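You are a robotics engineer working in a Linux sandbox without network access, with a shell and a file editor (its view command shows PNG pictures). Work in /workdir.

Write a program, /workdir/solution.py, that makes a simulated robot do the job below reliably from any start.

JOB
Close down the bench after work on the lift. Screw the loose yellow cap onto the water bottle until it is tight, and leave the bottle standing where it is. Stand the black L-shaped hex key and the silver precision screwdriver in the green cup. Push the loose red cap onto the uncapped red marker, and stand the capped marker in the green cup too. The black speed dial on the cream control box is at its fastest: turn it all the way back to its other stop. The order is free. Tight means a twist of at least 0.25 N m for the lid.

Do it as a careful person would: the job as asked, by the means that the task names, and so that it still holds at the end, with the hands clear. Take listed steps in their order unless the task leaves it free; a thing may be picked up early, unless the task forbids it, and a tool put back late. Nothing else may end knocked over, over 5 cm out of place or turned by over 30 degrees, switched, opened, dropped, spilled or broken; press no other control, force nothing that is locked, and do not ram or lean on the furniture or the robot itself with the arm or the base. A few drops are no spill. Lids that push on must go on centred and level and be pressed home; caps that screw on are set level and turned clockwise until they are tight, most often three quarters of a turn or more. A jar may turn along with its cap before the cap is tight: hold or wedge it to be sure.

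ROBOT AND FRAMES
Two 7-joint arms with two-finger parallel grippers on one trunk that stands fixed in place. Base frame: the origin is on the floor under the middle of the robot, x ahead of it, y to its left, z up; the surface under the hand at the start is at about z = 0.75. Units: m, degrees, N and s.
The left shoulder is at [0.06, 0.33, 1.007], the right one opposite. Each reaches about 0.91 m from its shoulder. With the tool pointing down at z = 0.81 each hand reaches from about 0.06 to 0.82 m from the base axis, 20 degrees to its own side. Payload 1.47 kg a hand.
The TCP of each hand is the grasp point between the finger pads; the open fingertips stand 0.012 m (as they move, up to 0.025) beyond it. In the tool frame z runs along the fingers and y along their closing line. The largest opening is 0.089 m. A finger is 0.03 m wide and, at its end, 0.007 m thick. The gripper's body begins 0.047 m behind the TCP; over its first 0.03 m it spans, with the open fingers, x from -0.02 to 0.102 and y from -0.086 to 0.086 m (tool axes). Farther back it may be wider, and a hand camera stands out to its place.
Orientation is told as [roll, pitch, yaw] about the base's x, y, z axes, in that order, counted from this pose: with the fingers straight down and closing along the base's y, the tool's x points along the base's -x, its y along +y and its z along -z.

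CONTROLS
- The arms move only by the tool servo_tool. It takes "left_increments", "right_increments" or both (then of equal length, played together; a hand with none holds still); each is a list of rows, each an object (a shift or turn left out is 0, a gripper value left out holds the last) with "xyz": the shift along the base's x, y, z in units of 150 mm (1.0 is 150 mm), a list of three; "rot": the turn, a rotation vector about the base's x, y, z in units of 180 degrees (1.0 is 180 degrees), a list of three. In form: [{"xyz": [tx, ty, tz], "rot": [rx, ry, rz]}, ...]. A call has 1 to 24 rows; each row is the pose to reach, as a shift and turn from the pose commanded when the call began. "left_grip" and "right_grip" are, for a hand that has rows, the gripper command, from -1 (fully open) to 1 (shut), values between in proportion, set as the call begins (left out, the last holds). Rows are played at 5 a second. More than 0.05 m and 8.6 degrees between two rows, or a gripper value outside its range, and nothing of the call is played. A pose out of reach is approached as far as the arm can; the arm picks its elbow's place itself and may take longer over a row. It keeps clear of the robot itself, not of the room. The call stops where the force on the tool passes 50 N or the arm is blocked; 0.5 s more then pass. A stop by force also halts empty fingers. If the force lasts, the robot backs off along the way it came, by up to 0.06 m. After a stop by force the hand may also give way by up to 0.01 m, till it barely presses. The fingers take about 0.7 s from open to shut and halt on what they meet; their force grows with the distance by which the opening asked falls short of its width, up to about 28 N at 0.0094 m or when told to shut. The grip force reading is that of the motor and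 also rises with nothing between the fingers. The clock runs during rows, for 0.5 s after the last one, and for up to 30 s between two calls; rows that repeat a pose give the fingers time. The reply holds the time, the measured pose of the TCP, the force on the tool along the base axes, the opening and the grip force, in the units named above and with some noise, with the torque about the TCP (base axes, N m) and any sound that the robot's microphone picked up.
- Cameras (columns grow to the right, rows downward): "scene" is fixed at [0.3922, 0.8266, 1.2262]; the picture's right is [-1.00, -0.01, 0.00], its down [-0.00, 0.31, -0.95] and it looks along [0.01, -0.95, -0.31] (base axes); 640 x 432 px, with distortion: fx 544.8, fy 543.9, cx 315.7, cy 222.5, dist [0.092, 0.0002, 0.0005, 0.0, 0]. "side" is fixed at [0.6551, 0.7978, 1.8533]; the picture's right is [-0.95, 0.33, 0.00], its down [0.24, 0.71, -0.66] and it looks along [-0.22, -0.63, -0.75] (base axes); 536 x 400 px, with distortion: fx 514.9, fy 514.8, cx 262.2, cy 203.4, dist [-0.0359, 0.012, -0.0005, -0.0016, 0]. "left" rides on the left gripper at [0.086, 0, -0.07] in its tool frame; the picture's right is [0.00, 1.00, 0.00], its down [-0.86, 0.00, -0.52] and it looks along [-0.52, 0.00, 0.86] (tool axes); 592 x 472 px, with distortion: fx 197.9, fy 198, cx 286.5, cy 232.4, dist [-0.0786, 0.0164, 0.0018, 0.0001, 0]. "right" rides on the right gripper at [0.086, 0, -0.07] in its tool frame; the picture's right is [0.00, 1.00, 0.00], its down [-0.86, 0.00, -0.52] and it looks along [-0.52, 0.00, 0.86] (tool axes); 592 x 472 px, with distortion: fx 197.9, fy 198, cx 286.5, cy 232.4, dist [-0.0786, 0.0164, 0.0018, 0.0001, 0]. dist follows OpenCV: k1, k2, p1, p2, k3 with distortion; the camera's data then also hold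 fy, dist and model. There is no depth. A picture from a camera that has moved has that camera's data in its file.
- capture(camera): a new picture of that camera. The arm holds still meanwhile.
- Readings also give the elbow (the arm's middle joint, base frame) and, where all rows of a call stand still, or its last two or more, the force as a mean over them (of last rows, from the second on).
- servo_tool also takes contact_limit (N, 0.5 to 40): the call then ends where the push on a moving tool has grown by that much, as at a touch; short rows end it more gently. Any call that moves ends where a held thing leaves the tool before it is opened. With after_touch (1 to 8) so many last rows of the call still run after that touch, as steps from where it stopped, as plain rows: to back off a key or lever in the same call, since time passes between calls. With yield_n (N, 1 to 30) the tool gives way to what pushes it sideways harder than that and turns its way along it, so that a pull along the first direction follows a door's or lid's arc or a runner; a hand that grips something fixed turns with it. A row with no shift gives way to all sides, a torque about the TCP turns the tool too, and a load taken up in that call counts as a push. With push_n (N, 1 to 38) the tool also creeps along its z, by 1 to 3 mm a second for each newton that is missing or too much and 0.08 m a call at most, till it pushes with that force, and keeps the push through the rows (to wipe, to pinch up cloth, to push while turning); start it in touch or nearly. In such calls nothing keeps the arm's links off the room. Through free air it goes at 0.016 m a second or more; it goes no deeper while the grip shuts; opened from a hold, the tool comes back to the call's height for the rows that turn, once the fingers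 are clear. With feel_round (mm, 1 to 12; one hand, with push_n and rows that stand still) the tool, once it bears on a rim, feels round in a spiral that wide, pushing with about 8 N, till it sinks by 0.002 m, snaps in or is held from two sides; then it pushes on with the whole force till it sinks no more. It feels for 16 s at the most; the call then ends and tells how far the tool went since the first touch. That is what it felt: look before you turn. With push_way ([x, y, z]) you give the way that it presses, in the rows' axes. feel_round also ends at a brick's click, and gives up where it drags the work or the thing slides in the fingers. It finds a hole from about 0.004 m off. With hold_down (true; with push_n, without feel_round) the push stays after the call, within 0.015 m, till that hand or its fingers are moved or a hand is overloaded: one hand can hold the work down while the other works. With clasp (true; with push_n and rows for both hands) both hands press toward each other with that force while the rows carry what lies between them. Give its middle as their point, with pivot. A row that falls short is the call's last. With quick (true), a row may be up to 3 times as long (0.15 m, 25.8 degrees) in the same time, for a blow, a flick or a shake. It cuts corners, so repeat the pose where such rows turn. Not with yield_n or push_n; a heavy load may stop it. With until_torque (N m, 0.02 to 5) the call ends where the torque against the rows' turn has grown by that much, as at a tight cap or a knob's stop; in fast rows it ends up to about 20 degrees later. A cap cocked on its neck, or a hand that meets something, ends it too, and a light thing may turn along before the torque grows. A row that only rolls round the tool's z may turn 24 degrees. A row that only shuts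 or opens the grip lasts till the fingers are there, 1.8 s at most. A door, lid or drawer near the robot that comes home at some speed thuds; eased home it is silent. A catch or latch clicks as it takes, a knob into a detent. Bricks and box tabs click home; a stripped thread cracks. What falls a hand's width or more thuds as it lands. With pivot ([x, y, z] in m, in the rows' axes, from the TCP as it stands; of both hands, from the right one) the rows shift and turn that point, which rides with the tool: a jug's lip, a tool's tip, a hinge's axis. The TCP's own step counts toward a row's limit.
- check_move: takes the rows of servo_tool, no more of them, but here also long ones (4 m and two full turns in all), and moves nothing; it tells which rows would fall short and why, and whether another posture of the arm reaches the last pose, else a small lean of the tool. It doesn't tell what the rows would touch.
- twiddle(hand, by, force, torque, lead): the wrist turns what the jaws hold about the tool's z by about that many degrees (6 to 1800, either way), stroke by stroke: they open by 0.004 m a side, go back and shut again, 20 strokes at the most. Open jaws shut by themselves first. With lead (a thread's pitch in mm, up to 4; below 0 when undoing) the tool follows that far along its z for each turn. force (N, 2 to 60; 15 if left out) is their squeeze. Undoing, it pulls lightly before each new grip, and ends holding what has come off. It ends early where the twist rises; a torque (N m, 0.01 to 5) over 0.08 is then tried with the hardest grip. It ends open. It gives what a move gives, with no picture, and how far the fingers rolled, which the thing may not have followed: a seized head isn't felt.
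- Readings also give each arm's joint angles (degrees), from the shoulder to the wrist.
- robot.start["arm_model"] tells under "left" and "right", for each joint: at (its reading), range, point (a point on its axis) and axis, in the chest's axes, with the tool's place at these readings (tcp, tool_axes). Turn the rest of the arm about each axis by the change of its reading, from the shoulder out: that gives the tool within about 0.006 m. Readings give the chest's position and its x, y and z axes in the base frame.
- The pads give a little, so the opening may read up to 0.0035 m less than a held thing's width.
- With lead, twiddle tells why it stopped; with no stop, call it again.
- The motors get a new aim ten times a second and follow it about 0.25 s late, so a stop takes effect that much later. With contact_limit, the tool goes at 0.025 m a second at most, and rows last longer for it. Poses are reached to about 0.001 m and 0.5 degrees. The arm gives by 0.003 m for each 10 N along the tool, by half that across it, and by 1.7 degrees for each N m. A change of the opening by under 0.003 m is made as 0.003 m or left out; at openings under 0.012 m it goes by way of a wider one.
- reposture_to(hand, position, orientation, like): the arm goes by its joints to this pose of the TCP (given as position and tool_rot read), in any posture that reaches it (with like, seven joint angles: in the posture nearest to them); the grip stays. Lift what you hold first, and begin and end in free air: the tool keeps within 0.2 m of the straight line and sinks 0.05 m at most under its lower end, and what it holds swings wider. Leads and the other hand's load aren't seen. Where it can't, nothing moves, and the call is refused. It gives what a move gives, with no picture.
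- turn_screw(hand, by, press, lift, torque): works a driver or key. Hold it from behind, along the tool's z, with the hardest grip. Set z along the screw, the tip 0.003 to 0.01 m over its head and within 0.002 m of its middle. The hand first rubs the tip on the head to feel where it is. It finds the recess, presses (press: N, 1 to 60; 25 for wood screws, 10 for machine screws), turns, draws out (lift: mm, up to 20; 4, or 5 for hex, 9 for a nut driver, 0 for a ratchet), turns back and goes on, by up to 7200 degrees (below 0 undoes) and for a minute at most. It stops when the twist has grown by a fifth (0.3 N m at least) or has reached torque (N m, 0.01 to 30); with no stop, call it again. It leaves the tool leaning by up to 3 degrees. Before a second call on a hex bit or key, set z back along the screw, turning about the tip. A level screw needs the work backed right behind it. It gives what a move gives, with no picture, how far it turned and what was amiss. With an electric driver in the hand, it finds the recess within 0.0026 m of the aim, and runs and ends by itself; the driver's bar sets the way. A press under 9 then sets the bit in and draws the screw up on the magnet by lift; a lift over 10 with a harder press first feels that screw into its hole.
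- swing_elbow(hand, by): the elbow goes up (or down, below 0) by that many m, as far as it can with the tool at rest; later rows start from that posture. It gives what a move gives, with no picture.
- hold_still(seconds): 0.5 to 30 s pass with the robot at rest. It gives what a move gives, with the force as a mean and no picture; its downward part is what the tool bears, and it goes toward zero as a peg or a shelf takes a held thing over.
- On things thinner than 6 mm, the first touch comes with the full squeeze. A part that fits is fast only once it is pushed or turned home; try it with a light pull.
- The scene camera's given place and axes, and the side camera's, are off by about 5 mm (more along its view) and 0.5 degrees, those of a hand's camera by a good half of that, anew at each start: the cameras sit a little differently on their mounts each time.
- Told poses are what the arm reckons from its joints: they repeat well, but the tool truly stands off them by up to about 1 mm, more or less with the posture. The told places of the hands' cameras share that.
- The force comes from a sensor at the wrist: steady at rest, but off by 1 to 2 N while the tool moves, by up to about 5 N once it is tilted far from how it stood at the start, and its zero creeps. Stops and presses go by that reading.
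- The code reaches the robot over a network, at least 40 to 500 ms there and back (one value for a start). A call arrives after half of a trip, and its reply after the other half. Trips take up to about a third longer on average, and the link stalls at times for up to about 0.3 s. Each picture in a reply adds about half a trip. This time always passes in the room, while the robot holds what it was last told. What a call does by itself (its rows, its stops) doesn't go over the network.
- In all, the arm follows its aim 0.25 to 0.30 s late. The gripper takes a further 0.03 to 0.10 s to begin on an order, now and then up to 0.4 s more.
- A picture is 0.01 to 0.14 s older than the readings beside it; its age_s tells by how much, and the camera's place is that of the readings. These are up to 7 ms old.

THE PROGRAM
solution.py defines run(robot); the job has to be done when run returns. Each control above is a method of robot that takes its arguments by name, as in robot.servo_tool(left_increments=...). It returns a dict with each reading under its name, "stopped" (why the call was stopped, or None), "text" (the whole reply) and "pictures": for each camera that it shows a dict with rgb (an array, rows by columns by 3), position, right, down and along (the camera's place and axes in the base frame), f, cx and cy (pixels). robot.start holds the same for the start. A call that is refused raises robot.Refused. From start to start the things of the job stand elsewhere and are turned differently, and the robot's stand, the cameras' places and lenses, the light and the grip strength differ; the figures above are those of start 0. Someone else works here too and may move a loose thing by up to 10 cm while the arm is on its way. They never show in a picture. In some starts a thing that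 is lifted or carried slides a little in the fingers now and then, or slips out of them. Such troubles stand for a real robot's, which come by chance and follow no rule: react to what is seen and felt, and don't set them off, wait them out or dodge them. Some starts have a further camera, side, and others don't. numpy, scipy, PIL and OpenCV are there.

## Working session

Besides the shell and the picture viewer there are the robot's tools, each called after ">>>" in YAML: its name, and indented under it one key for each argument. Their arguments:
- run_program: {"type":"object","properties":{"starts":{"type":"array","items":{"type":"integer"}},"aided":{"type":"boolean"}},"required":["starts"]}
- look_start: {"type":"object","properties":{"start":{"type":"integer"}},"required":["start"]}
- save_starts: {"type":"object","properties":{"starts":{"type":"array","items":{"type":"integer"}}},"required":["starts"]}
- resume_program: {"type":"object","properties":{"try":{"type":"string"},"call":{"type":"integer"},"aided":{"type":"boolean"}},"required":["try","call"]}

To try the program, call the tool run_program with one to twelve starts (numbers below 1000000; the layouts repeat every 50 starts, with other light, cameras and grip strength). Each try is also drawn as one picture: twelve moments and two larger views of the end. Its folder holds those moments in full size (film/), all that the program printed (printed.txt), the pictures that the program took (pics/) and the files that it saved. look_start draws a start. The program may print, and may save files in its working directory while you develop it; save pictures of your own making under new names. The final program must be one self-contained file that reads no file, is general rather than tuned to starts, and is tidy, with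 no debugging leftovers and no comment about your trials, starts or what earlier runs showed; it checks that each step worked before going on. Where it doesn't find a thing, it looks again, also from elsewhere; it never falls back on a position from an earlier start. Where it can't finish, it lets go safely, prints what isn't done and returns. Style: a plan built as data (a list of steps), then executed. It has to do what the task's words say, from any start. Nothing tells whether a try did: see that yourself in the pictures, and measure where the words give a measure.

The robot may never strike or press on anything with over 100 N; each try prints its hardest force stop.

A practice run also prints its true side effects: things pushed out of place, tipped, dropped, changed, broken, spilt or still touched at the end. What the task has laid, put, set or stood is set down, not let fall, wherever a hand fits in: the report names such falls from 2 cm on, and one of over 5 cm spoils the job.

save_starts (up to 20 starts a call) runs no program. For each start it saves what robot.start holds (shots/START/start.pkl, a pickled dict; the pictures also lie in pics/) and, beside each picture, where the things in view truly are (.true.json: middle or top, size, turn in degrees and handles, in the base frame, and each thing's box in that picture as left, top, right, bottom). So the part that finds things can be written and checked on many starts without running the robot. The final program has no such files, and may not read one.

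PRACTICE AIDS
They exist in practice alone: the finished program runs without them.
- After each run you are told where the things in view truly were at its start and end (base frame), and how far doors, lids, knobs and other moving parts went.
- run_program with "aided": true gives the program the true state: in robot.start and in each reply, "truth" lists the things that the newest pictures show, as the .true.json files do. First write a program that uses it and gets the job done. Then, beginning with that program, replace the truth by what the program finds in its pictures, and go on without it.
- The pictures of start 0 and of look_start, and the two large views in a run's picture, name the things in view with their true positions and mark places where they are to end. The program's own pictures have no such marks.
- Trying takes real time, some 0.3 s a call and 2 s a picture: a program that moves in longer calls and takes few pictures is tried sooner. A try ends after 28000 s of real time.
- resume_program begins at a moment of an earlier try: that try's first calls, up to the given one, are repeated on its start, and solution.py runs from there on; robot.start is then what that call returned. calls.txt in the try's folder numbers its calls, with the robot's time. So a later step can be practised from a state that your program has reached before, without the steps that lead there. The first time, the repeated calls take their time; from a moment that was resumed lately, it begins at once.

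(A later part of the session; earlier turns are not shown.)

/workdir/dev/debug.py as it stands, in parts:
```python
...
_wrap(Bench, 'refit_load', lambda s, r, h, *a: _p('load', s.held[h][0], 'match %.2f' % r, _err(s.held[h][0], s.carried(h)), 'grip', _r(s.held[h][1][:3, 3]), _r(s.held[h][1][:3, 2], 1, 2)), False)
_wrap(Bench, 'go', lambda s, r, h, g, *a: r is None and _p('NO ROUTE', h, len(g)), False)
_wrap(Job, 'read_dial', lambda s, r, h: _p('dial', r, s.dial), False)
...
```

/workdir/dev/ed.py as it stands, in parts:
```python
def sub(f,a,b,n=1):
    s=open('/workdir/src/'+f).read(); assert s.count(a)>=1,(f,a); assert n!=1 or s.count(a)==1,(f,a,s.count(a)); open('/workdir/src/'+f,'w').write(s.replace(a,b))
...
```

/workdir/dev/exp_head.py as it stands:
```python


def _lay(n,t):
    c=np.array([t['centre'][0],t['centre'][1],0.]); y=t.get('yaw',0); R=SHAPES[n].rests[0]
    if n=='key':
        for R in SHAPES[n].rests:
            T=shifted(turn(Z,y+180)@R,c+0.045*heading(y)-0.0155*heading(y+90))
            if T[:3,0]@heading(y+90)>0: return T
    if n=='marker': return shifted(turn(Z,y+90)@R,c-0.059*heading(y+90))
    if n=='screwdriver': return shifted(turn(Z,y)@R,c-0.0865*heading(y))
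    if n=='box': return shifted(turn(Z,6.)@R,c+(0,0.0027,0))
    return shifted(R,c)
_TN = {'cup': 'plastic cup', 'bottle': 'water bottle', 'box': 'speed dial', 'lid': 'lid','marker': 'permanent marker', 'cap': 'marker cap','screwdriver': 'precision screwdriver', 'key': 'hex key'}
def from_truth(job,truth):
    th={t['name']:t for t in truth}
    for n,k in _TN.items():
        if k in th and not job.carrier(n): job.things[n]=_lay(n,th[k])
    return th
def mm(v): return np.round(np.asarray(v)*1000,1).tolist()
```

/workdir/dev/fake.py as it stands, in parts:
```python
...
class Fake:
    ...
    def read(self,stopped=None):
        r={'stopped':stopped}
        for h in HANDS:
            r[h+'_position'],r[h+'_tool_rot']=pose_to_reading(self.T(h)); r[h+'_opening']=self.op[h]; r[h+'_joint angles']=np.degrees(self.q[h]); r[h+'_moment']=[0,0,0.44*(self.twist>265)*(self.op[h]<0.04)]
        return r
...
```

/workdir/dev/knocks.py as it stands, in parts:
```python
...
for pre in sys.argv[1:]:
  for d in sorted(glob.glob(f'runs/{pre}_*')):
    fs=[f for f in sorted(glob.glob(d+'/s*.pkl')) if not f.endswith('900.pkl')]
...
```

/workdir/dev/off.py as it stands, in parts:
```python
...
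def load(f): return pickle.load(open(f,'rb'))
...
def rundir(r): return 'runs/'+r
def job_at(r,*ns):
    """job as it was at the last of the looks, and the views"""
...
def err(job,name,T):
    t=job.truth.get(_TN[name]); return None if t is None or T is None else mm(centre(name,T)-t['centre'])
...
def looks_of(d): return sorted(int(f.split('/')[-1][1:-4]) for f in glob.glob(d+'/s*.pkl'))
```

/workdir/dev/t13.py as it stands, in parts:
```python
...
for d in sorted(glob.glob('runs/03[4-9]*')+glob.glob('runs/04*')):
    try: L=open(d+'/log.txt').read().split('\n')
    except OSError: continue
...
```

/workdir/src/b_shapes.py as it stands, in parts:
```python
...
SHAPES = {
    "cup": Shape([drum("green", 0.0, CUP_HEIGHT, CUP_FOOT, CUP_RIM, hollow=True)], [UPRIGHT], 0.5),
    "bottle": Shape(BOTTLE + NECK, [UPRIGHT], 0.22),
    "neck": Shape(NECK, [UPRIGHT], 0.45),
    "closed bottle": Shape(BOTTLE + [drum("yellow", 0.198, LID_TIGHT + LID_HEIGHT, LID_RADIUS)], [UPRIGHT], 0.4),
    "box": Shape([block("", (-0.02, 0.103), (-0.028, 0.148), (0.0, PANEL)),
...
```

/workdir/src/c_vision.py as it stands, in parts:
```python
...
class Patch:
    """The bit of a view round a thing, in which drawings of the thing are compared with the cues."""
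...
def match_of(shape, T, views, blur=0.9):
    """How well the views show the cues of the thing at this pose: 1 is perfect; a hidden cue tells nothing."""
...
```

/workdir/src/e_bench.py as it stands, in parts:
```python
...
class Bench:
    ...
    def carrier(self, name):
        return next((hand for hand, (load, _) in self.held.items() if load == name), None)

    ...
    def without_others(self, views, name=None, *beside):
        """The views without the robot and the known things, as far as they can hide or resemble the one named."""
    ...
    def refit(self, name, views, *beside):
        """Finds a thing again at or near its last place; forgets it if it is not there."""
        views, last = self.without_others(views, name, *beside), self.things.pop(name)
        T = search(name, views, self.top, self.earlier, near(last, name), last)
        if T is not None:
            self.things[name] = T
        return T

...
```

```bash
cd /workdir; cat src/c_vision.py
```

```text
# ---------------------------------------------------------------- pictures

BENCH = (0.2, 0.92, -0.62, 0.62)        # the part of the bench that is searched: x from, to, y from, to
WITHIN_REACH = 0.9                      # from the base axis
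WOOD = np.array([1.1, 1.0, 0.78])       # the hue of the bench top, to which each picture is balanced
GREY_CUES = ("pale", "label", "steel", "clutter")
NOISE = 0.6                             # of a cue in one pixel, allowing for the errors that neighbours share


def ramp(value, zero, one):
    return np.clip((value - zero) / (one - zero), 0.0, 1.0).astype(np.float32)


def disc(size):
    return cv2.getStructuringElement(cv2.MORPH_ELLIPSE, (size, size))


def through_lens(picture, points):
    """Pixels of points that are given in the camera's own axes."""
    depth = np.maximum(points[..., 2], 0.005)
    x, y = np.clip(points[..., 0] / depth, -3, 3), np.clip(points[..., 1] / depth, -3, 3)
    k1, k2, p1, p2, k3 = picture.get("dist", np.zeros(5))
    r2 = x * x + y * y
    radial = 1 + r2 * (k1 + r2 * (k2 + r2 * k3))
    u = x * radial + 2 * p1 * x * y + p2 * (r2 + 2 * x * x)
    v = y * radial + p1 * (r2 + 2 * y * y) + 2 * p2 * x * y
    fx, fy = picture["f"], picture.get("fy", picture["f"])
    return np.stack([fx * u + picture["cx"] - 0.5, fy * v + picture["cy"] - 0.5], -1)


def told_camera(picture):
    return frame(picture["position"], picture["along"], picture["right"])


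def sample(image, pixels):
    return ndimage.map_coordinates(image, [pixels[..., 1], pixels[..., 0]], order=1)


def paint(canvas, pixels, value):
    hull = cv2.convexHull(np.round(np.clip(pixels, -4000, 4000) * 16).astype(np.int32))
    cv2.fillConvexPoly(canvas, hull, value, shift=4)


def area_of(pixels):
    return cv2.contourArea(cv2.convexHull(pixels.astype(np.float32)))


# Edges of a finger's outline: from, to (x, y outward of the pad, z from the tip) and which way is outside.
FINGER_EDGES = np.array([[(0.009, 0.0007, 0), (-0.009, 0.0007, 0), (0, -1, 1)],
                         [(-0.0157, 0.0007, -0.006), (-0.0157, 0.0007, -0.028), (-1, -1, 0)],
                         [(0.016, 0.007, -0.004), (0.016, 0.007, -0.010), (0, 1, 0)],
                         [(0.016, 0.008, -0.021), (0.016, 0.008, -0.032), (0, 1, 0)],
                         [(0.014, 0.0037, 0), (0.014, 0.0057, 0), (0, 0, 1)]])


def find_mount(pictures, mount, opening):
    """Corrects a hand camera's place in the tool frame by where its pictures show the open fingers."""
    start, end, outward = np.swapaxes(FINGER_EDGES, 0, 1)
    edge = np.linspace(start, end, 8) + (0, opening / 2, fingertip(opening))
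    points, along, outward = (np.concatenate([a, a * (1, -1, 1)]).reshape(-1, 3)
                              for a in np.broadcast_arrays(edge, unit(end - start), outward))

    def pixels(shift, nudge=0.0):
        return through_lens(pictures[0], (points + nudge - mount[:3, 3] - shift[..., None, :]) @ mount[:3, :3])

    zero = np.zeros(3)
    normal = unit(pixels(zero, 1e-4 * along) - pixels(zero))[:, ::-1] * (1, -1)
    normal *= np.sign(np.sum(normal * (pixels(zero, 1e-4 * outward) - pixels(zero)), 1))[:, None]
    grey = np.max([picture["rgb"].mean(2) for picture in pictures], 0)
    shifts = np.array(list(itertools.product(np.arange(-0.01, 0.0101, 0.001), repeat=3)))
    tried = pixels(shifts)
    contrast = sample(np.sqrt(grey), tried + 1.5 * normal) - sample(np.sqrt(grey), tried - 1.5 * normal)
    shift = shifts[contrast.sum(1).argmax()]
    across = np.arange(-3, 3.01, 0.25)
    for _ in range(2):
        profile = sample(grey, pixels(shift)[:, None] + across[:, None] * normal[:, None])
        dark, light = profile[:, :3].mean(1, keepdims=True), profile[:, -3:].mean(1, keepdims=True)
        covered = np.clip((light - profile) / np.maximum(light - dark, 1), 0, 1).sum(1, keepdims=True)
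        found = pixels(shift) + (across[0] + 0.25 * (covered - 0.5)) * normal
        sharp = (light - dark)[:, 0] > 30
        shift = least_squares(lambda s: np.r_[np.sum((pixels(s) - found) * normal, 1) * sharp / 0.3, s / 0.004],
                              shift, loss="soft_l1", x_scale=1e-3).x
    return shifted(mount, shift)


def gripper_outlines(opening):
    """Convex pieces, in the tool frame, that cover what the hand hides from its own camera."""
    tip, half = fingertip(opening), opening / 2
    sections = [[(0.0, tip), (0.0085, tip), (0.0085, tip - 0.04), (0.0, tip - 0.04)],
                [(0.008, tip - 0.011), (0.0125, tip - 0.011), (0.0125, tip - 0.04), (0.008, tip - 0.04)],
                [(-0.003, tip - 0.04), (0.015, tip - 0.036), (0.043, tip - 0.06), (0.06 - half, -0.09),
                 (0.01 - half, -0.055)]]
    pieces = [np.array([(x, s * (half + y), z) for x in (-width, width) for y, z in section])
              for s in (-1, 1) for section, width in zip(sections, (0.016, 0.01, 0.0155))]
    return pieces + [np.array([(x, s * 0.053, z) for s in (-1, 1) for x, z in
                               ((-0.02, -0.046), (0.023, -0.046), (0.034, -0.08), (0.04, -0.11), (-0.02, -0.11))])]


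class View:
    """One picture with its camera's pose, its colour cues and the pixels in which they can be trusted."""

    def __init__(self, picture, camera, wood=WOOD, other_arm=()):
        self.picture, self.camera, self.inverse = picture, camera, np.linalg.inv(camera)
        self.rgb = picture["rgb"].astype(np.float32)
        self.unique, self.seen, self.backed = np.ones((3,) + self.rgb.shape[:2], np.uint8)
        self.wood, self.other_arm, self.maps = wood, other_arm, None

    def project(self, points):
        return through_lens(self.picture, points @ self.inverse[:3, :3].T + self.inverse[:3, 3])

    def depth(self, points):
        return (points - self.camera[:3, 3]) @ self.camera[:3, 2]

    def cover(self, pieces):
        mask = np.zeros_like(self.seen)
        for piece in pieces:
            if self.depth(piece).max() > 0.01:
                paint(mask, self.project(piece), 1)
        return mask

    def hiding(self, alike=(), before=(), behind=()):
        """A copy of this view that allows for pieces like the thing sought, before it or behind it.

        A colour counts even where it may be hidden, but its absence does not; what is behind spoils only grey cues.
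        """
        view = copy.copy(self)
        alike, before, behind = (1 - cv2.dilate(self.cover(pieces), np.ones((5, 5), np.uint8))
                                 for pieces in (alike, before, behind))
        view.unique, view.seen, view.backed = self.unique & alike, self.seen & alike & before, self.backed & behind
        return view

    def unglared(self, cue):
        """A copy of this view in which streaks of glare amid the cue have that cue too."""
        view, layer = copy.copy(self), self.cues()[cue]
        streaks = ramp(self.rgb[..., 0], 244, 252) * cv2.morphologyEx(layer, cv2.MORPH_CLOSE, disc(15))
        view.maps = {**self.maps, cue: np.maximum(layer, streaks)}
        return view

    def back_with(self, top):
        """Notes where the bench top, a convex outline, is the background: grey things stand out only there."""
        picture, (rows, columns) = self.picture, self.seen.shape
        pixels = np.stack(np.meshgrid(np.arange(2.0, columns, 4), np.arange(2.0, rows, 4)), -1)
        lens = np.array([[picture["f"], 0, picture["cx"]], [0, picture.get("fy", picture["f"]), picture["cy"]], Z])
        rays = cv2.undistortPoints(pixels.reshape(-1, 1, 2), lens, np.array(picture.get("dist", np.zeros(5)), float))
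        rays = np.pad(rays[:, 0], ((0, 0), (0, 1)), constant_values=1.0) @ self.camera[:3, :3].T
        spots = self.camera[:3, 3] + rays * ((TABLE - self.camera[2, 3]) / np.minimum(rays[:, 2:], -1e-6))
        inside = np.maximum(inset(top, spots), -0.1).reshape(pixels.shape[:2])
        self.backed = (cv2.resize(inside, (columns, rows)) > 0.001).astype(np.uint8)

    def trusted(self, cue):
        if cue in GREY_CUES:
            return (self.seen & self.backed).astype(np.float32)
        return (self.seen | self.unique & (self.cues()[cue] > 0.6) if cue else self.seen).astype(np.float32)

    def at_points(self, cue, points):
        """The cue, or with None the colour, where a grid of points is seen, and how far it is trusted there."""
        pixels = self.project(points).astype(np.float32)
        trusted = cv2.remap(self.trusted(cue), pixels, None, cv2.INTER_LINEAR) * (self.depth(points) > 0.02)
        return cv2.remap(self.cues()[cue] if cue else self.rgb, pixels, None, cv2.INTER_LINEAR), trusted

    def wood_colour(self):
        """The hue of the bench top in this picture, or the one given if little of the bench is seen."""
        colours, seen = self.at_points(None, level_grid((0.33, 0.8, -0.45, 0.5), TABLE, 0.008))
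        r, g, b = colours[seen > 0.9].T + 1
        woody = (r > g) & (g > b) & (r < 1.35 * g) & (b > 0.5 * g) & (r > 1.15 * b) & (g > 50) & (r < 252)
        if woody.sum() > 150:
            return np.array([np.median(r[woody] / g[woody]), 1.0, np.median(b[woody] / g[woody])])
        return self.wood

    def cues(self):
        """For each colour cue, how surely each pixel has it."""
        if self.maps is None:
            self.wood = self.wood_colour()
            r, g, b = np.moveaxis(self.rgb / (self.wood / WOOD).astype(np.float32), 2, 0)
            maps = {"red": ramp((r - g - abs(g - b)) / (r + 15), 0.08, 0.45),
                    "yellow": ramp((b + 8) / (np.minimum(r, g) + 8), 0.72, 0.48) * ramp(r / (g + 1), 0.85, 1.0),
                    "green": ramp((g - np.maximum(r, b)) / (g + 12), 0.04, 0.24),
                    "blue": ramp((b - r) / (b + 25), 0.15, 0.35) * ramp(b / (g + 1), 1.0, 1.15)}
            maps["yellow"] *= ramp(g / (r + 1), 0.5, 0.62)
            plain = 1 - np.max(list(maps.values()), 0)
            glare = ramp(self.rgb[..., 0], 244, 252)
            grey = ramp((b + 6) / (r + 6), 0.79, 0.91) * plain
            woody = np.minimum(plain, 1 - grey * (1 - glare)) * self.seen * (g > 45) + 1e-4
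            light = (g + 1) / (cv2.blur(woody * (g + 1), (41, 41)) / cv2.blur(woody, (41, 41)))
            dark = np.maximum(ramp(light, 0.86, 0.52), ramp(g, 45, 25)) * plain
            maps["pale"] = grey * ramp(light, 0.45, 0.7) * (1 - glare * ramp(self.rgb[..., 2], 250, 238))
            maps["label"] = np.maximum(maps["pale"], maps["green"])
            maps["steel"] = np.maximum(grey * (1 - glare), dark)
            maps["clutter"] = np.max([maps["steel"], maps["pale"], 1 - plain], 0)
            self.maps = maps
        return self.maps


def level_grid(region, height, step):
    x, y = np.meshgrid(np.arange(region[0], region[1], step), np.arange(region[2], region[3], step))
    return np.stack([x, y, np.full_like(x, height)], -1)


def inset(outline, points):
    """How far the points lie, seen from above, inside a convex counterclockwise outline."""
    inward = unit(np.roll(outline, -1, 0) - outline)[:, ::-1] * (-1, 1)
    return (points[..., :2] @ inward.T - np.sum(outline * inward, 1)).min(-1)


def pieces_of(name, T):
    return [apply(T, part.outline) for part in SHAPES[name].parts]


# ---------------------------------------------------------------- finding things

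class Patch:
    """The bit of a view round a thing, in which drawings of the thing are compared with the cues."""
    FINE = 4

    def __init__(self, view, shape, T, blur):
        self.view, self.shape, self.blur = view, shape, blur
        points = apply(T, np.concatenate([part.outline for part in shape.parts if part.cue]))
        pixels = view.project(points)
        self.step = int(np.sqrt(np.prod(np.minimum(np.ptp(pixels, axis=0), 400)) / 9000)) + 1
        margin = (3 * blur + 4) * self.step
        self.low = np.maximum(pixels.min(0) - margin, 0).astype(int)
        self.size = ((np.minimum(pixels.max(0) + margin, view.seen.shape[::-1]) - self.low) // self.step).astype(int)
        self.pixel = self.step * view.depth(points.mean(0)) / view.picture["f"]
        self.usable = self.size.min() > 6 and view.depth(points).min() > 0.015
        if self.usable:
            seen = np.array([self.cut(view.trusted(cue)) for cue in shape.cues])
            self.seen, drawn = seen * (1 - self.draw(T, shape.cues + ["clear"])[-1]), self.draw(T, shape.cues)
            reach = np.ones((2 * int(2 * blur + 2) + 1,) * 2, np.uint8)
            self.near = np.array([cv2.dilate((layer > 0).astype(np.uint8), reach) > 0 for layer in drawn])
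            self.cues = self.smooth([self.cut(view.cues()[cue]) for cue in shape.cues])
            outlines = [[view.project(apply(T, part.outline)) for part in shape.parts if part.cue == cue]
                        for cue in shape.cues]
            whole = [min(sum(map(area_of, parts)), area_of(np.concatenate(parts))) for parts in outlines]
            self.shares = np.minimum((drawn * seen).sum((1, 2)) * self.step ** 2 / np.maximum(whole, 1.0), 1.0)
            self.share = self.shares.mean()
            self.usable = self.share > 0.12

    def cut(self, image):
        (u, v), (w, h) = self.low, self.size * self.step
        return cv2.resize(image[v:v + h, u:u + w], tuple(self.size), interpolation=cv2.INTER_AREA)

    def smooth(self, layers):
        return np.array([cv2.GaussianBlur(layer, (0, 0), self.blur) for layer in layers * self.seen]) * self.near

    def draw(self, T, cues):
        canvas = np.zeros(self.size[::-1] * self.FINE, np.uint8)
        parts = [part for part in self.shape.parts if part.cue in cues]
        eye = at(np.linalg.inv(T), self.view.camera[:3, 3])
        for part in sorted(parts, key=lambda part: -np.linalg.norm(part.outline.mean(0) - eye)):
            pixels = self.view.project(apply(T, part.outline))
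            paint(canvas, (pixels - self.low + 0.5) * self.FINE / self.step - 0.5, cues.index(part.cue) + 1)
        return np.array([cv2.resize((canvas == k + 1).astype(np.float32), tuple(self.size),
                                    interpolation=cv2.INTER_AREA) for k in range(len(cues))])

    def misfit(self, T):
        return (self.smooth(self.draw(T, self.shape.cues)) - self.cues)[self.near]

    def slack(self, T):
        """How the misfit changes with the likely errors of each cue's spread and strength."""
        drawn = self.draw(T, self.shape.cues)
        spread = np.hypot(*np.gradient(drawn, axis=(1, 2))) * (0.7 / self.step + 0.0007 / self.pixel)
        alone = np.eye(len(drawn))[:, :, None, None]
        return np.stack([self.smooth(change)[self.near] for change in (*(alone * spread), *(alone * 0.2 * drawn))], 1)

    def overlaps(self, T):
        """For each cue, what drawing and picture have in common over their union, a pixel's shift allowed."""
        drawn = self.smooth(self.draw(T, self.shape.cues))
        tried = np.array([np.roll(drawn, shift, (1, 2)) for shift in itertools.product((-1, 0, 1), repeat=2)])
        return (np.minimum(tried, self.cues).sum((2, 3)) / (np.maximum(tried, self.cues).sum((2, 3)) + 1e-6)).max(0)
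< truncated lines 272-300 >
..., shifts, spins=(), about=None, blurs=(3.0, 1.6, 0.8)):
    """Fits a pose to the views. The shifts and spins (round about) are the errors that it is likely to have.

    Besides, each view may see the thing shifted by the error of its own camera.
    """
    about = shape.middle if about is None else about
    centre, lever = at(T, about), np.linalg.norm(shape.outline - about, axis=1).max()
    twists = block_diag(np.reshape(shifts, (-1, 3)), np.reshape(spins, (-1, 3)))
    count, amounts, seeing = len(twists), np.zeros(len(twists) + 3 * len(views)), []
    for k, view in enumerate(views):
        sight = centre - view.camera[:3, 3]
        axes, distance = frame(centre, sight, view.camera[:3, 0])[:3, :3].T, np.linalg.norm(sight)
        pixel = distance / view.picture["f"]
        across, along = np.hypot(0.7 * pixel, 0.0005), np.hypot(2 * pixel * distance / lever, 0.002)
        effects = np.pad(twists, ((0, 3 * len(views)), (0, 0)))
        effects[count + 3 * k:count + 3 * k + 3, :3] = axes * [[across], [across], [along]]
        probes = block_diag(axes * [[1], [1], [distance / lever]], unit(np.reshape(spins, (-1, 3))) / lever)
        seeing.append((view, effects, probes))

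    def moved(twist):
        return pose(centre + twist[:3], Rotation.from_rotvec(twist[3:]).as_matrix()) @ pose(-centre) @ T

    def judge(tried):
        misfit = np.concatenate([patch.misfit(moved(tried @ effects)) for patch, effects in patches]) / NOISE
        excused = slack.T @ misfit
        return misfit, misfit @ misfit - excused @ excuse @ excused + tried @ tried

    for blur in blurs:
        patches, slopes, slacks, in_pixels = [], [], [], []
        for view, effects, probes in seeing:
            twist = amounts @ effects
            patch = Patch(view, shape, moved(twist), blur)
            if patch.usable:
                patches.append((patch, effects))
                in_pixels.append(effects @ np.linalg.pinv(patch.pixel * probes))
                changes = [patch.misfit(moved(twist + half)) - patch.misfit(moved(twist - half))
                           for half in 0.5 * patch.pixel * probes]
                slopes.append((in_pixels[-1] @ changes).T / NOISE)
                slacks.append(patch.slack(moved(twist)) / NOISE)
        if not patches:
            break
        slack = block_diag(*slacks)
        J = np.hstack([np.vstack(slopes), slack])
        excuse, solver = (np.linalg.inv(M.T @ M + np.eye(M.shape[1])) for M in (slack, J))
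        (misfit, cost), stride = judge(amounts), 2 * blur
        for _ in range(7):
            step = -(solver @ (J.T @ misfit + np.pad(amounts, (0, slack.shape[1]))))[:len(amounts)]
            pixels = np.abs(step @ np.hstack(in_pixels)).max() + 1e-9
            tried = amounts + step * min(1.0, stride / pixels)
            new_misfit, new_cost = judge(tried)
            if new_cost < cost:
                amounts, misfit, cost = tried, new_misfit, new_cost
            else:
                stride = min(stride, pixels) / 3
            if min(stride, pixels) < 0.05 * blur:
                break
    return moved(amounts[:count] @ twists)


def guesses(shape, rest, views, region, top, count):
    """Likely poses in the region, from plans of the cues that are searched with plans of the thing.

    They lie on the bench top within reach; steel keeps away from its ends, where dark things look like steel.
    """
    step = 0.0025
    centred = shifted(rest, -at(rest, shape.middle) * (1, 1, 0))
    half = int(np.linalg.norm(apply(centred, shape.outline)[:, :2], axis=1).max() / step) + 5
    poses = turn(Z, np.arange(0, 360, 7.5 if shape.has_heading(rest) else 360)) @ centred
    scores = 1.0
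    for cue in shape.cues:
        outlines = [part.outline for part in shape.parts if part.cue == cue]
        grid = level_grid(region, apply(rest, np.concatenate(outlines))[:, 2].mean(), step)
        values, trusted = np.swapaxes([view.at_points(cue, grid) for view in views], 0, 1)
        plan = cv2.GaussianBlur((values * trusted).sum(0) / np.maximum(trusted.sum(0), 0.7), (0, 0), 0.8)
        layers = []
        for T in poses:
            inside = np.zeros((2 * half + 1,) * 2, np.uint8)
            for outline in outlines:
                paint(inside, apply(T, outline)[:, :2] / step + half, 1)
            around = cv2.dilate(inside, np.ones((9, 9), np.uint8)) - cv2.dilate(inside, np.ones((3, 3), np.uint8))
            kernel = inside / inside.sum() - (1.8 if cue == "steel" else 1.0) * around / around.sum()
            layers.append(cv2.filter2D(plan, -1, kernel.astype(np.float32), borderType=cv2.BORDER_CONSTANT))
        scores = scores * np.maximum(layers, 0.0)
    room = np.minimum(*(inset(top, grid + side * 0.025 * ("steel" in shape.cues) * Y) for side in (-1, 1)))
    best, found = scores.max(0) * (room > -0.005) * (np.hypot(*grid.T[:2]).T < WITHIN_REACH), []
    while len(found) < count and best.max() > 0.03 ** len(shape.cues):
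        row, column = np.unravel_index(best.argmax(), best.shape)
        found.append(shifted(poses[scores[:, row, column].argmax()], grid[row, column] * (1, 1, 0)))
        cv2.circle(best, (int(column), int(row)), 12, 0.0, -1)
    return found


def settle_on_bench(shape, T, views, known=False):
    """The resting pose near T that fits the views best, and its match. A known thing may have its telltale hidden."""
    views = best_views(shape, T, views)
    T = refine(shape, T, views, (0.02 * X, 0.02 * Y), [0.3 * Z] * shape.has_heading(T))
    match = match_of(shape, T, views)
    if shape.telltale and (not known or any(patch.share > 0.3 for patch in patches_of(shape.telltale, T, views, 0.9))):
        match = np.sqrt(match * match_of(shape.telltale, T, views))
    return T, match


def end_for_end(shape, T):
    bulk = np.average(shape.spheres[:, :3], 0, shape.spheres[:, 3] + 0.001)
    return turned(T, at(T, bulk), T[:3, 0] if abs(T[2, 2]) > 0.9 else Z, 180.0)


def banding(shape, T, views):
    """How well, up to 1, the views show the thing's dark bands within a centimetre of where this pose has them."""
    along, fits = np.arange(-0.004, 0.136, 0.001), [0.0]
    dark = sum(((along > low) & (along < high) for low, high in shape.bands), 0.0 * along)
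    for view in best_views(shape, T, views) if shape.bands else []:
        aside = unit(np.cross(T[:3, 2], T[:3, 3] - view.camera[:3, 3]))
        strip = T[:3, 3] + along[:, None] * T[:3, 2] + np.linspace(-0.004, 0.004, 7)[:, None, None] * aside
        colours, seen = view.at_points(None, strip)
        shade, wanted = (ndimage.gaussian_filter1d(line, 1.0) - ndimage.gaussian_filter1d(line, 10.0)
                         for line in (-np.log(colours.mean((0, 2)) + 10), dark))
        shade = unit(shade * (seen.min(0) > 0.5))
        fits.append(max(shade @ unit(np.roll(wanted, shift)) for shift in range(-10, 11)))
    return max(fits)


def search(name, views, top, earlier, region=BENCH, last=None):
    """The pose at which the thing rests on the bench top, or None. Its last pose and an upright one are favoured.

    What the earlier views show as well was there when the thing was not, and only resembles it. With no last pose,
    the thing has to be in sight in more than one view.
    """
    shape = SHAPES[name]
    fits = [] if last is None else [(*settle_on_bench(shape, last, views, known=True), 0.06)]
    for rest in shape.rests if not fits or fits[0][1] < 0.7 else []:
        starts = guesses(shape, rest, views, region, top, 8)
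        starts.sort(key=lambda T: -match_of(shape, T, best_views(shape, T, views), 1.5))
        fits += [(*settle_on_bench(shape, T, views), 0.0) for T in starts[:4 - len(shape.rests)]]
    fits = [fit for fit in fits if fit[2] or not is_there(shape, fit[0], earlier, 0.45 * fit[1])]
    if last is None:
        fits = [fit for fit in fits if sum(patch.shares.min() for patch in patches_of(shape, fit[0], views, 0.9)) > 1.4]
    T, match, _ = max(fits, key=lambda fit: fit[1] + fit[2] - 0.1 * shape.has_heading(fit[0]), default=(None, 0.0, 0.0))
    if match > 0.3 and shape.round and shape.has_heading(T):
        other, other_match = settle_on_bench(shape, end_for_end(shape, T), views)
        by_bands = banding(shape, other, views) - banding(shape, T, views)
        if other_match + 0.5 * by_bands > match + 0.03 * (last is not None):
            T, match = other, other_match
    return T if match >= max(shape.least_match, shape.least_first_match * (last is None)) else None


def hollowness(view, T, height, radius):
    """How much darker the middle of a round thing's end is than its rim."""
    rings = heading(np.arange(0.0, 360.0, 10.0)) * radius * np.array([0.2, 0.45, 0.78, 0.84, 0.9])[:, None, None]
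    light = sample(view.rgb[..., 0], view.project(apply(T, rings + height * Z)))
    return 1 - np.median(light[:2]) / (np.median(light[2:].max(0)) + 1)


def seen_aside(view, T, stretch, radius, aside):
    """How far toward aside the view shows a red stretch of a round thing from its axis; None if it is not plain."""
    across, shifts = np.arange(-0.018, 0.018, 0.0002), np.arange(-0.005, 0.005, 0.00005)
    grid = apply(T, np.linspace(*stretch, 8)[:, None] * Z)[:, None] + across[:, None] * aside
    slope = ndimage.gaussian_filter1d(view.at_points("red", grid)[0].mean(0), 4.0, order=1)
    rise, fall = np.interp(shifts - radius, across, slope), -np.interp(shifts + radius, across, slope)
    best = (rise + fall).argmax()
    return shifts[best] if min(rise[best], fall[best]) > 0.02 else None


def cup_evidence(view, cup):
    """For each pixel, how much speaks for something thin and dark, something pale, and something red in the cup."""
    cues, wall = view.cues(), SHAPES["cup"].outline
    mouth, floor, middle = (view.cover([apply(cup, wall[(wall[:, 2] > 0) == at_rim] * (scale, scale, 1))])
                            for at_rim, scale in ((True, 0.94), (False, 1.12), (False, 0.68)))
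    crease, outside = floor - middle, view.backed & 1 - view.cover([apply(cup, wall * (1.1, 1.1, 1))])
    if not (mouth.any() and floor.any()):
        return np.zeros((3,) + mouth.shape)
    r, g, b = np.moveaxis(np.log(cv2.GaussianBlur(view.rgb.astype(np.float32), (0, 0), 0.9) + 6), 2, 0)
    pale = ramp(r - np.median(r[mouth > 0]), 0.2, 0.6) * (1 - 0.7 * cues["green"])
    glare = cv2.dilate((pale > 0.5).astype(np.uint8), disc(3))
    darker, greyer = (cv2.morphologyEx(layer, cv2.MORPH_BLACKHAT, disc(11))
                      for layer in (np.where(glare, np.median(g[floor > 0]), g), g - (r + b) / 2))
    dark = 2 * np.maximum(ramp(darker, 0.07, 0.2) * (1 - glare), ramp(greyer, 0.1, 0.25)) - 1
    busy = ramp(cv2.blur(cv2.morphologyEx(g, cv2.MORPH_GRADIENT, disc(3)), (5, 5)), 0.12, 0.3)
    pale = 2 * np.where(mouth, np.maximum(pale, busy * (0.5 - 0.25 * crease)), cues["clutter"]) - (1 - 0.8 * floor)
    not_red = 1 - cv2.dilate(cues["red"], np.ones((5, 5)))
    return view.seen * np.array([np.minimum(dark, 1 - 0.8 * crease) * mouth * not_red,
                                 pale * (mouth | outside) * not_red, 2 * cues["red"] - 1])


def explained(shape, poses, view, evidence):
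    """For each pose of a thing in the cup, the sum of the evidence under its drawing, and the sum of its size."""
    parts = sorted((part for part in shape.parts if part.cue != "clear"),
                   key=lambda part: at(poses[0], part.outline.mean(0))[2])
    outlines = [view.project(apply(poses, part.outline[::3])) for part in parts]
    corners = np.concatenate(outlines, 1).reshape(-1, 2)
    (u, v), (right, bottom) = np.clip([corners.min(0), corners.max(0) + 2], 0, view.seen.shape[::-1]).astype(int)
    layers, sums = evidence[:, v:bottom, u:right], []
    for pieces in zip(*outlines):
        canvas = np.zeros(layers.shape[1:], np.uint8)
        for part, piece in zip(parts, pieces):
            paint(canvas, piece - (u, v), 1 + (part.cue == "red"))
        under = np.concatenate([layers[0][canvas == 1], layers[1][canvas == 2]])
        sums.append((under.sum(), abs(under).sum()))
    return np.array(sums).T


def find_bench_top(views):
    """The convex outline of the bare wood in front of the robot; the things on it can part it into pieces."""
    grid = level_grid((0.1, 1.2, -1.0, 1.0), TABLE, 0.005)
    clutter, trusted = np.swapaxes([view.at_points("clutter", grid) for view in views], 0, 1)
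    wood = (np.sum(np.where(clutter < 0.3, 1, -2) * (trusted > 0.9), 0) > 0).astype(np.uint8)
    labels, count = ndimage.label(cv2.morphologyEx(wood, cv2.MORPH_OPEN, np.ones((7, 7), np.uint8)))
    sizes = np.bincount(labels[abs(grid[..., 1]) < 0.5], minlength=count + 1)[1:]
    large = np.isin(labels, 1 + np.flatnonzero(sizes > 0.04 * sizes.max()))
    hull = cv2.convexHull(grid[large][:, :2].astype(np.float32))
    return cv2.approxPolyDP(hull, 0.004, True)[:, 0].astype(float)


def find_clutter(views):
    """Points that fill whatever else stands on the bench: the places through which no view sees bare wood."""
    grid = level_grid(BENCH, TABLE, 0.006)
    tops = np.full(grid.shape[:2], -1.0, np.float32)
    for height in np.arange(0.004, 0.22, 0.008):
        clutter, trusted = np.swapaxes([view.at_points("clutter", grid + height * Z) for view in views], 0, 1)
        solid = ((trusted > 0.9).sum(0) >= 3) & (np.where(trusted > 0.9, clutter, 1.0).min(0) > 0.45)
        tops[cv2.morphologyEx(solid.astype(np.uint8), cv2.MORPH_OPEN, np.ones((2, 2), np.uint8)) > 0] = height
    tops = cv2.dilate(tops, np.ones((3, 3), np.uint8))
    return np.concatenate([grid[tops >= height] + height * Z for height in np.arange(0.0035, 0.22, 0.008)])


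def fence_of(top):
    """Points over the left and right ends of the bare bench top, beyond which anything may stand."""
    feet = np.concatenate([np.linspace(a, b, 2 + int(np.linalg.norm(b - a) / 0.012))
                           for a, b in zip(top, np.roll(top, -1, 0)) if abs(b - a)[0] > 0.5 * abs(b - a)[1]])
    feet = np.pad(feet[(abs(feet[:, 1]) > 0.5) & (feet[:, 0] < BENCH[1])], ((0, 0), (0, 1)))
    return np.concatenate([feet + (TABLE + height) * Z for height in np.arange(0.0, 0.25, 0.012)])


def dial_angle(box, view):
    """Where the dial's white pointer stands, in degrees from the middle of its swing."""
    along, across = np.meshgrid(np.linspace(0.004, 0.011, 8), (-0.0027, -0.0005, 0.0005, 0.0027))
    strip = np.stack([along, across, np.full_like(along, DIAL_TOP)], -1).reshape(-1, 3)
    angles = np.arange(-50.0, 50.5, 1.0)
    nudges = np.pad(list(itertools.product(np.arange(-0.0012, 0.0013, 0.0003), repeat=2)), ((0, 0), (0, 1)))
    points = apply(box @ pose(nudges)[:, None] @ turn(Z, angles), strip)
    light = sample(view.rgb.mean(2) * view.seen, view.project(points)).reshape(points.shape[:2] + along.shape)
    contrast = (light[:, :, 1:3].mean(2) - light[:, :, ::3].max(2)).mean(-1)
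    contrast = (contrast * np.exp(-np.sum(nudges ** 2, 1) / 0.003 ** 2)[:, None]).max(0)
    return angles[contrast.argmax()] if contrast.max() > 12 else None
```

```bash
cd /workdir; cat dev/off.py; cat dev/ed.py; cat dev/cupe.py | head -50
```

```text
"""Offline: rebuild the job and its views from the pickles of a dev run."""
import sys,pickle,json,glob,time
exec(''.join(open(f).read() for f in sorted(glob.glob('src/[a-z]_*.py'))))
exec(open('dev/exp_head.py').read())
def load(f): return pickle.load(open(f,'rb'))
S0=load('shots/0/start.pkl')
def rundir(r): return 'runs/'+r
def job_at(r,*ns):
    """job as it was at the last of the looks, and the views"""
    ds=[load(rundir(r)+'/s%03d.pkl'%n) for n in ns]; d=ds[-1]
    class R: start={**S0,**d['state']}
    job=Job(R); job.__dict__.update(d['job']); job.rig.state.update(d['state'])
    job.truth={}
    for x in ds: job.truth.update(x['truth'])
    def st(s):
        if len(s)==5: return s
        h,pic,T,p=s; return (h,pic,T,p[:7],p[7:]) if h=='left' else (h,pic,T,p[7:14],p[:7]+p[14:])
    return job,[job.view(*st(x['stance'])) for x in ds]
def centre(name,T):
    if name=='box': return at(T,(0,-0.0027,0.054))
    if name=='capped marker': return at(T,(0,0,0.059))
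    if name=='screwdriver': return at(T,(0,0,0.0865))
    if 'bottle' in name or name=='neck': return at(T,(0,0,0.1065))
    return at(T,SHAPES[name].middle)
_TN.update({'capped marker':'permanent marker','closed bottle':'water bottle','neck':'water bottle'})
def err(job,name,T):
    t=job.truth.get(_TN[name]); return None if t is None or T is None else mm(centre(name,T)-t['centre'])
def cue_image(v):
    m=v.cues(); im=np.zeros(v.rgb.shape,np.float32)
    for k,c in(('steel',(110,110,110)),('pale',(145,145,145)),('red',(0,0,255)),('yellow',(0,255,255)),('green',(0,200,0)),('blue',(255,60,0))): im+=m[k][...,None]*np.array(c)
    im[v.backed==0]=im[v.backed==0]*0.7+(60,50,0); im[v.seen==0]=im[v.seen==0]*0.5+(80,0,80); return im.clip(0,255).astype(np.uint8)
def tile(v,items,size=380,cue=False,focus=0,pad=25):
    """crop round items[focus] with all items=(name,T) drawn"""
    im=cue_image(v) if cue else v.rgb[...,::-1].astype(np.uint8)
    p=v.project(apply(items[focus][1],SHAPES[items[focus][0]].outline)); p=np.clip(p,0,v.rgb.shape[1::-1]); c=(p.min(0)+p.max(0))/2; s=np.ptp(p,axis=0).max()+2*pad; k=size/s
    M=np.array([[k,0,size/2-k*c[0]],[0,k,size/2-k*c[1]]]); im=cv2.warpAffine(im,M,(size,size),flags=cv2.INTER_CUBIC)
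    for j,(n,T) in enumerate(items):
        for piece in pieces_of(n,T):
            if v.depth(piece).min()>0.01:
                q=v.project(piece)@M[:,:2].T+M[:,2]; cv2.polylines(im,[cv2.convexHull(np.round(np.clip(q,-4000,4000)*16).astype(np.int32))],True,[(255,0,255),(255,255,0),(0,255,0)][j%3],1,cv2.LINE_AA,4)
    return im
def sheet(ims,n=4,out='dev/m.png'):
    ims=list(ims)
    while len(ims)%n: ims.append(ims[0]*0)
    cv2.imwrite(out,np.vstack([np.hstack(ims[k:k+n]) for k in range(0,len(ims),n)]))
def truth_of(i):
    th={}
    for f in glob.glob(f'shots/{i}/pics/*.true.json'):
        for t in json.load(open(f))['things']: th[t['name']]=t
    return th
def looks_of(d): return sorted(int(f.split('/')[-1][1:-4]) for f in glob.glob(d+'/s*.pkl'))
def sub(f,a,b,n=1):
    s=open('/workdir/src/'+f).read(); assert s.count(a)>=1,(f,a); assert n!=1 or s.count(a)==1,(f,a,s.count(a)); open('/workdir/src/'+f,'w').write(s.replace(a,b))
def between_marks(f,a,b,new):
    s=open('/workdir/src/'+f).read(); i=s.index(a); j=s.index(b,i); open('/workdir/src/'+f,'w').write(s[:i]+new+s[j:])
exec(open('dev/cupv.py').read().split("if __name__")[0])
import os
if not os.path.exists('dev/cupcases.pkl'):
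    cases=[]
    for r,n,names in cuplooks('runs/02[267]*'):
        try: job,(v,)=job_at(r,n)
        except Exception as e: continue
        if not job.in_cup or job.refit('cup',[v]) is None: continue
        v=job.without_others([v],'cup',*job.in_cup)[0]; v.cues()
        cases.append(dict(r=r,n=n,cup=job.things['cup'],in_cup=dict(job.in_cup),view=v,truth=job.truth))
    pickle.dump(cases,open('dev/cupcases.pkl','wb'))
cases=load('dev/cupcases.pkl')
def errs(c,name,T):
    t=c['truth'][_TN[name]]; W=c['cup']@T; e=np.linalg.norm((centre(name,W)-t['centre'])[:2])
    if name=='key':
        d=np.array(t['handles'][0])-W[:3,3]; e=max(e,np.linalg.norm(np.cross(d,W[:3,2])))
    h=heading(t['yaw']+(90 if 'marker' in name else 0)); a=np.radians(t['tilt'])
    ang=min(np.degrees(np.arccos(min(1,abs((s*np.cos(a)*h+np.sin(a)*Z)@W[:3,2])))) for s in(1,-1))
    return 1e3*e,ang
def run_cases(show=None,which=slice(None)):
    job=job_at('026_start1',132)[0]; E={}; ims=[]; last={}
    for c in cases[which]:
        if show and len(c['in_cup'])!=show[0] and len(c['in_cup'])>show[0]: continue
        job.things={'cup':c['cup']}; job.held={}; job.in_cup={k:last.get((c['r'],k),T) for k,T in c['in_cup'].items()}; v=c['view']
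        job.watch=lambda *a:v; job.make_way=lambda *a:0; job.refit=lambda n,*a:c['cup']; job.without_others=lambda vs,*a:vs
        seen=job.look_into_cup('left')
        for k,T in job.in_cup.items():
            last[c['r'],k]=T
            if k!='capped marker': E.setdefault((len(c['in_cup']),k),[]).append((*errs(c,k,T),k in seen))
        if show and len(c['in_cup'])==show[0]:
            ev=cup_evidence(v,c['cup'])[show[1]]; g,M=crop(v,c['cup'],(255*(v.rgb[...,::-1]/255.)**0.55).astype(np.uint8)); e,_=crop(v,c['cup'],((ev+.35)/1.35*255).clip(0,255).astype(np.uint8)[...,None].repeat(3,-1))
            cv2.putText(g,c['r'][1:3]+c['r'][9:].rjust(3)+''.join(' %d'%errs(c,k,T)[0] for k,T in job.in_cup.items()),(2,14),0,.5,(0,0,255)); ims+=[g,drawn(v,c['cup'],e,M,job.in_cup)]
    for k,e in sorted(E.items()):
        e=np.array(e); print(k,'n',len(e),'med %.1f mm %.1f deg'%tuple(np.median(e[:,:2],0)),'mean %.1f'%np.minimum(e[:,0],14).mean(),'>6mm',(e[:,0]>6).sum(),'unseen',(e[:,2]==0).sum())
    if show: sheet(ims[:36],6)
if __name__=='__main__': print(len(cases)); run_cases()
```

```bash
cd /workdir; sed -n 268,304p src/c_vision.py; cat > dev/aims.py <<'E'
exec(open('dev/off.py').read())
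import re, os
from multiprocessing import Pool
def cases(d):
    out=[]; ns=looks_of(d); start=None
    lines=open(d+'/log.txt').read().split('\n')
    for i,l in enumerate(lines):
        if 'refit cup' in l and ' load ' in lines[i-1] and l[:3]==lines[i-1][:3]:
            n=int(l[:3]); name=lines[i-1][10:].split('load ')[1].split(' match')[0]
            side='NO ROUTE' not in lines[i-2] or lines[i-2][:3]!=l[:3]
            out.append((d[5:],n,name,side,ns))
    return out
def one(c):
    r,n,name,side,ns=c
    try:
        job,(v,)=job_at(r,n); hand=job.carrier(name)
        if load(rundir(r)+'/s%03d.pkl'%n)['stance'][0]!=hand:
            job,views=job_at(r,ns[ns.index(n)-1],n)
        else: views=[v]
        last=job.things['cup']; clear=job.without_others(views,'cup')
        shares=[round(float(getattr(Patch(v,SHAPES['cup'],last,0.9),'share',0)),2) for v in clear]
        e0=err(job,'cup',last); m0=match_of(SHAPES['cup'],last,clear); T=job.refit('cup',views)
        return r,n,name,shares,e0,err(job,'cup',T),round(float(m0),2), None if T is None else round(float(match_of(SHAPES['cup'],T,clear)),2)
    except Exception as e: return None
if __name__=='__main__':
    cs=[c for pre in sys.argv[1:] for d in sorted(glob.glob(f'runs/{pre}_*')) if os.path.exists(d+'/log.txt') for c in cases(d)]
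    with Pool(os.cpu_count()) as p: rs=[r for r in p.map(one,cs,4) if r]
    pickle.dump(rs,open('dev/aims.pkl','wb')); print(len(cs),len(rs))
    for r in sorted(rs,key=lambda r:sum(r[3])):
        if sum(r[3])<0.35 or r[5] is None or np.linalg.norm(r[5][:2])>5: print(*r)
E
nproc; time OMP_NUM_THREADS=1 python dev/aims.py 035 036 037 038 040 046 047 048
```

```text
        """For each cue, what drawing and picture have in common over their union, a pixel's shift allowed."""
        drawn = self.smooth(self.draw(T, self.shape.cues))
        tried = np.array([np.roll(drawn, shift, (1, 2)) for shift in itertools.product((-1, 0, 1), repeat=2)])
        return (np.minimum(tried, self.cues).sum((2, 3)) / (np.maximum(tried, self.cues).sum((2, 3)) + 1e-6)).max(0)


def patches_of(shape, T, views, blur):
    return [patch for patch in (Patch(view, shape, T, blur) for view in views) if patch.usable]


def best_views(shape, T, views, count=3):
    """Those of the views that show most of the thing, and from nearest."""
    def worth(patch):
        return patch.share ** 2 / np.linalg.norm(patch.view.camera[:3, 3] - at(T, shape.middle))
    return [patch.view for patch in sorted(patches_of(shape, T, views, 0.9), key=worth, reverse=True)[:count]]


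def match_of(shape, T, views, blur=0.9):
    """How well the views show the cues of the thing at this pose: 1 is perfect; a hidden cue tells nothing."""
    shares, overlaps = np.full(len(shape.cues), 1e-6), np.zeros(len(shape.cues))
    for patch in patches_of(shape, T, views, blur):
        shares, overlaps = shares + patch.shares, overlaps + patch.shares * patch.overlaps(T)
    hidden = np.maximum(0.25 - shares, 0.0)
    return float(np.exp(np.log((overlaps + hidden * 0.6 * shape.least_match) / (shares + hidden) + 1e-3).mean()))


def is_there(shape, T, views, least):
    """Whether one of the views has the thing's place in plain sight, and its cues there."""
    return any(patch.shares.min() > 0.5 and patch.overlaps(T).min() > least
               for patch in patches_of(shape, T, views, 1.6))


def refine(shape, T, views, shifts, spins=(), about=None, blurs=(3.0, 1.6, 0.8)):
    """Fits a pose to the views. The shifts and spins (round about) are the errors that it is likely to have.

    Besides, each view may see the thing shifted by the error of its own camera.
    """
2
305 305
048_start169 165 screwdriver [0.06] [7.6, 28.4, 0.0] None 0.3 None
048_start169 179 screwdriver [0.06] [2.3, -2.2, 0.0] [0.7, 31.6, 0.0] 0.3 0.71
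048_start169 162 screwdriver [0.07] [0.4, -1.8, 0.0] [7.6, 28.4, 0.0] 0.3 0.71
048_start169 182 screwdriver [0.07] [0.7, 31.6, 0.0] None 0.3 None
048_start169 196 screwdriver [0.07] [4.6, 1.7, 0.0] [14.0, 30.5, 0.0] 0.3 0.68
048_start169 199 screwdriver [0.07] [14.0, 30.5, 0.0] None 0.3 None
037_start120 189 screwdriver [0.1] [-0.2, 0.0, 0.0] [-1.2, 14.2, 0.0] 0.3 0.82
036_start107 133 screwdriver [0.14] [0.7, -0.9, 0.0] [-2.2, 17.1, 0.0] 0.67 0.82
048_start162 227 screwdriver [0.08, 0.82] [-0.3, 0.3, 0.0] [-11.8, 5.9, 0.0] 0.86 0.85
036_start107 144 screwdriver [0.21, 0.79] [-2.2, 17.1, 0.0] [3.4, 3.8, 0.0] 0.79 0.84
048_start165 136 screwdriver [0.1, 0.9] [0.2, -0.1, 0.0] [5.8, 2.1, 0.0] 0.79 0.83
real	0m36.680s
user	1m3.639s
sys	0m6.891s
```

```bash
cd /workdir; cp -r src dev/src_048; python - <<'E'
exec(open('dev/ed.py').read())
sub('c_vision.py',"""            self.shares = np.minimum((drawn * seen).sum((1, 2)) * self.step ** 2 / np.maximum(whole, 1.0), 1.0)
""","""            self.shares = np.minimum((drawn * seen).sum((1, 2)) * self.step ** 2 / np.clip(whole, 1.0, self.AMPLE), 1.0)
""")
sub('c_vision.py',"""    FINE = 4
""","""    FINE = 4
    AMPLE = 40000       # so many pixels of a very near thing count as the whole of it
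""")
E
cat >> dev/aims.py <<'E'
    e=np.array([np.linalg.norm(r[5][:2]) if r[5] else 50 for r in rs]); print('median %.2f mean %.2f >3: %d >5: %d'%(np.median(e),e.mean(),(e>3).sum(),(e>5).sum()))
E
for a in 25000 40000 400000; do sed -i "s/AMPLE = [0-9]*/AMPLE = $a/" src/c_vision.py; echo == $a; OMP_NUM_THREADS=1 python dev/aims.py 035 036 037 038 040 046 047 048; done
```

```text
== 25000
305 305
048_start169 165 screwdriver [0.45] [7.6, 28.4, 0.0] None 0.32 None
048_start169 199 screwdriver [0.48] [14.0, 30.5, 0.0] None 0.27 None
median 0.98 mean 1.38 >3: 7 >5: 2
== 40000
305 305
048_start169 165 screwdriver [0.28] [7.6, 28.4, 0.0] None 0.32 None
048_start169 179 screwdriver [0.29] [2.3, -2.2, 0.0] [0.3, -0.6, 0.0] 0.96 0.99
048_start169 162 screwdriver [0.3] [0.4, -1.8, 0.0] [-0.1, -1.7, 0.0] 0.98 0.99
048_start169 182 screwdriver [0.3] [0.7, 31.6, 0.0] [-0.0, 4.4, 0.0] 0.43 0.66
048_start169 196 screwdriver [0.3] [4.6, 1.7, 0.0] [-0.1, -1.2, 0.0] 0.91 0.99
048_start169 199 screwdriver [0.3] [14.0, 30.5, 0.0] None 0.27 None
036_start107 133 screwdriver [0.31] [0.7, -0.9, 0.0] [0.3, 0.1, 0.0] 0.98 0.97
037_start120 189 screwdriver [0.31] [-0.2, 0.0, 0.0] [0.9, 0.5, 0.0] 0.98 0.98
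median 0.98 mean 1.38 >3: 7 >5: 2
== 400000
305 305
048_start169 165 screwdriver [0.06] [7.6, 28.4, 0.0] None 0.3 None
048_start169 179 screwdriver [0.06] [2.3, -2.2, 0.0] [0.7, 31.6, 0.0] 0.3 0.71
048_start169 162 screwdriver [0.07] [0.4, -1.8, 0.0] [7.6, 28.4, 0.0] 0.3 0.71
048_start169 182 screwdriver [0.07] [0.7, 31.6, 0.0] None 0.3 None
048_start169 196 screwdriver [0.07] [4.6, 1.7, 0.0] [14.0, 30.5, 0.0] 0.3 0.68
048_start169 199 screwdriver [0.07] [14.0, 30.5, 0.0] None 0.3 None
037_start120 189 screwdriver [0.1] [-0.2, 0.0, 0.0] [-1.2, 14.2, 0.0] 0.3 0.82
036_start107 133 screwdriver [0.14] [0.7, -0.9, 0.0] [-2.2, 17.1, 0.0] 0.67 0.82
048_start162 227 screwdriver [0.08, 0.82] [-0.3, 0.3, 0.0] [-11.8, 5.9, 0.0] 0.86 0.85
036_start107 144 screwdriver [0.21, 0.79] [-2.2, 17.1, 0.0] [3.4, 3.8, 0.0] 0.79 0.84
048_start165 136 screwdriver [0.1, 0.9] [0.2, -0.1, 0.0] [5.8, 2.1, 0.0] 0.79 0.83
median 1.00 mean 2.02 >3: 17 >5: 11
```

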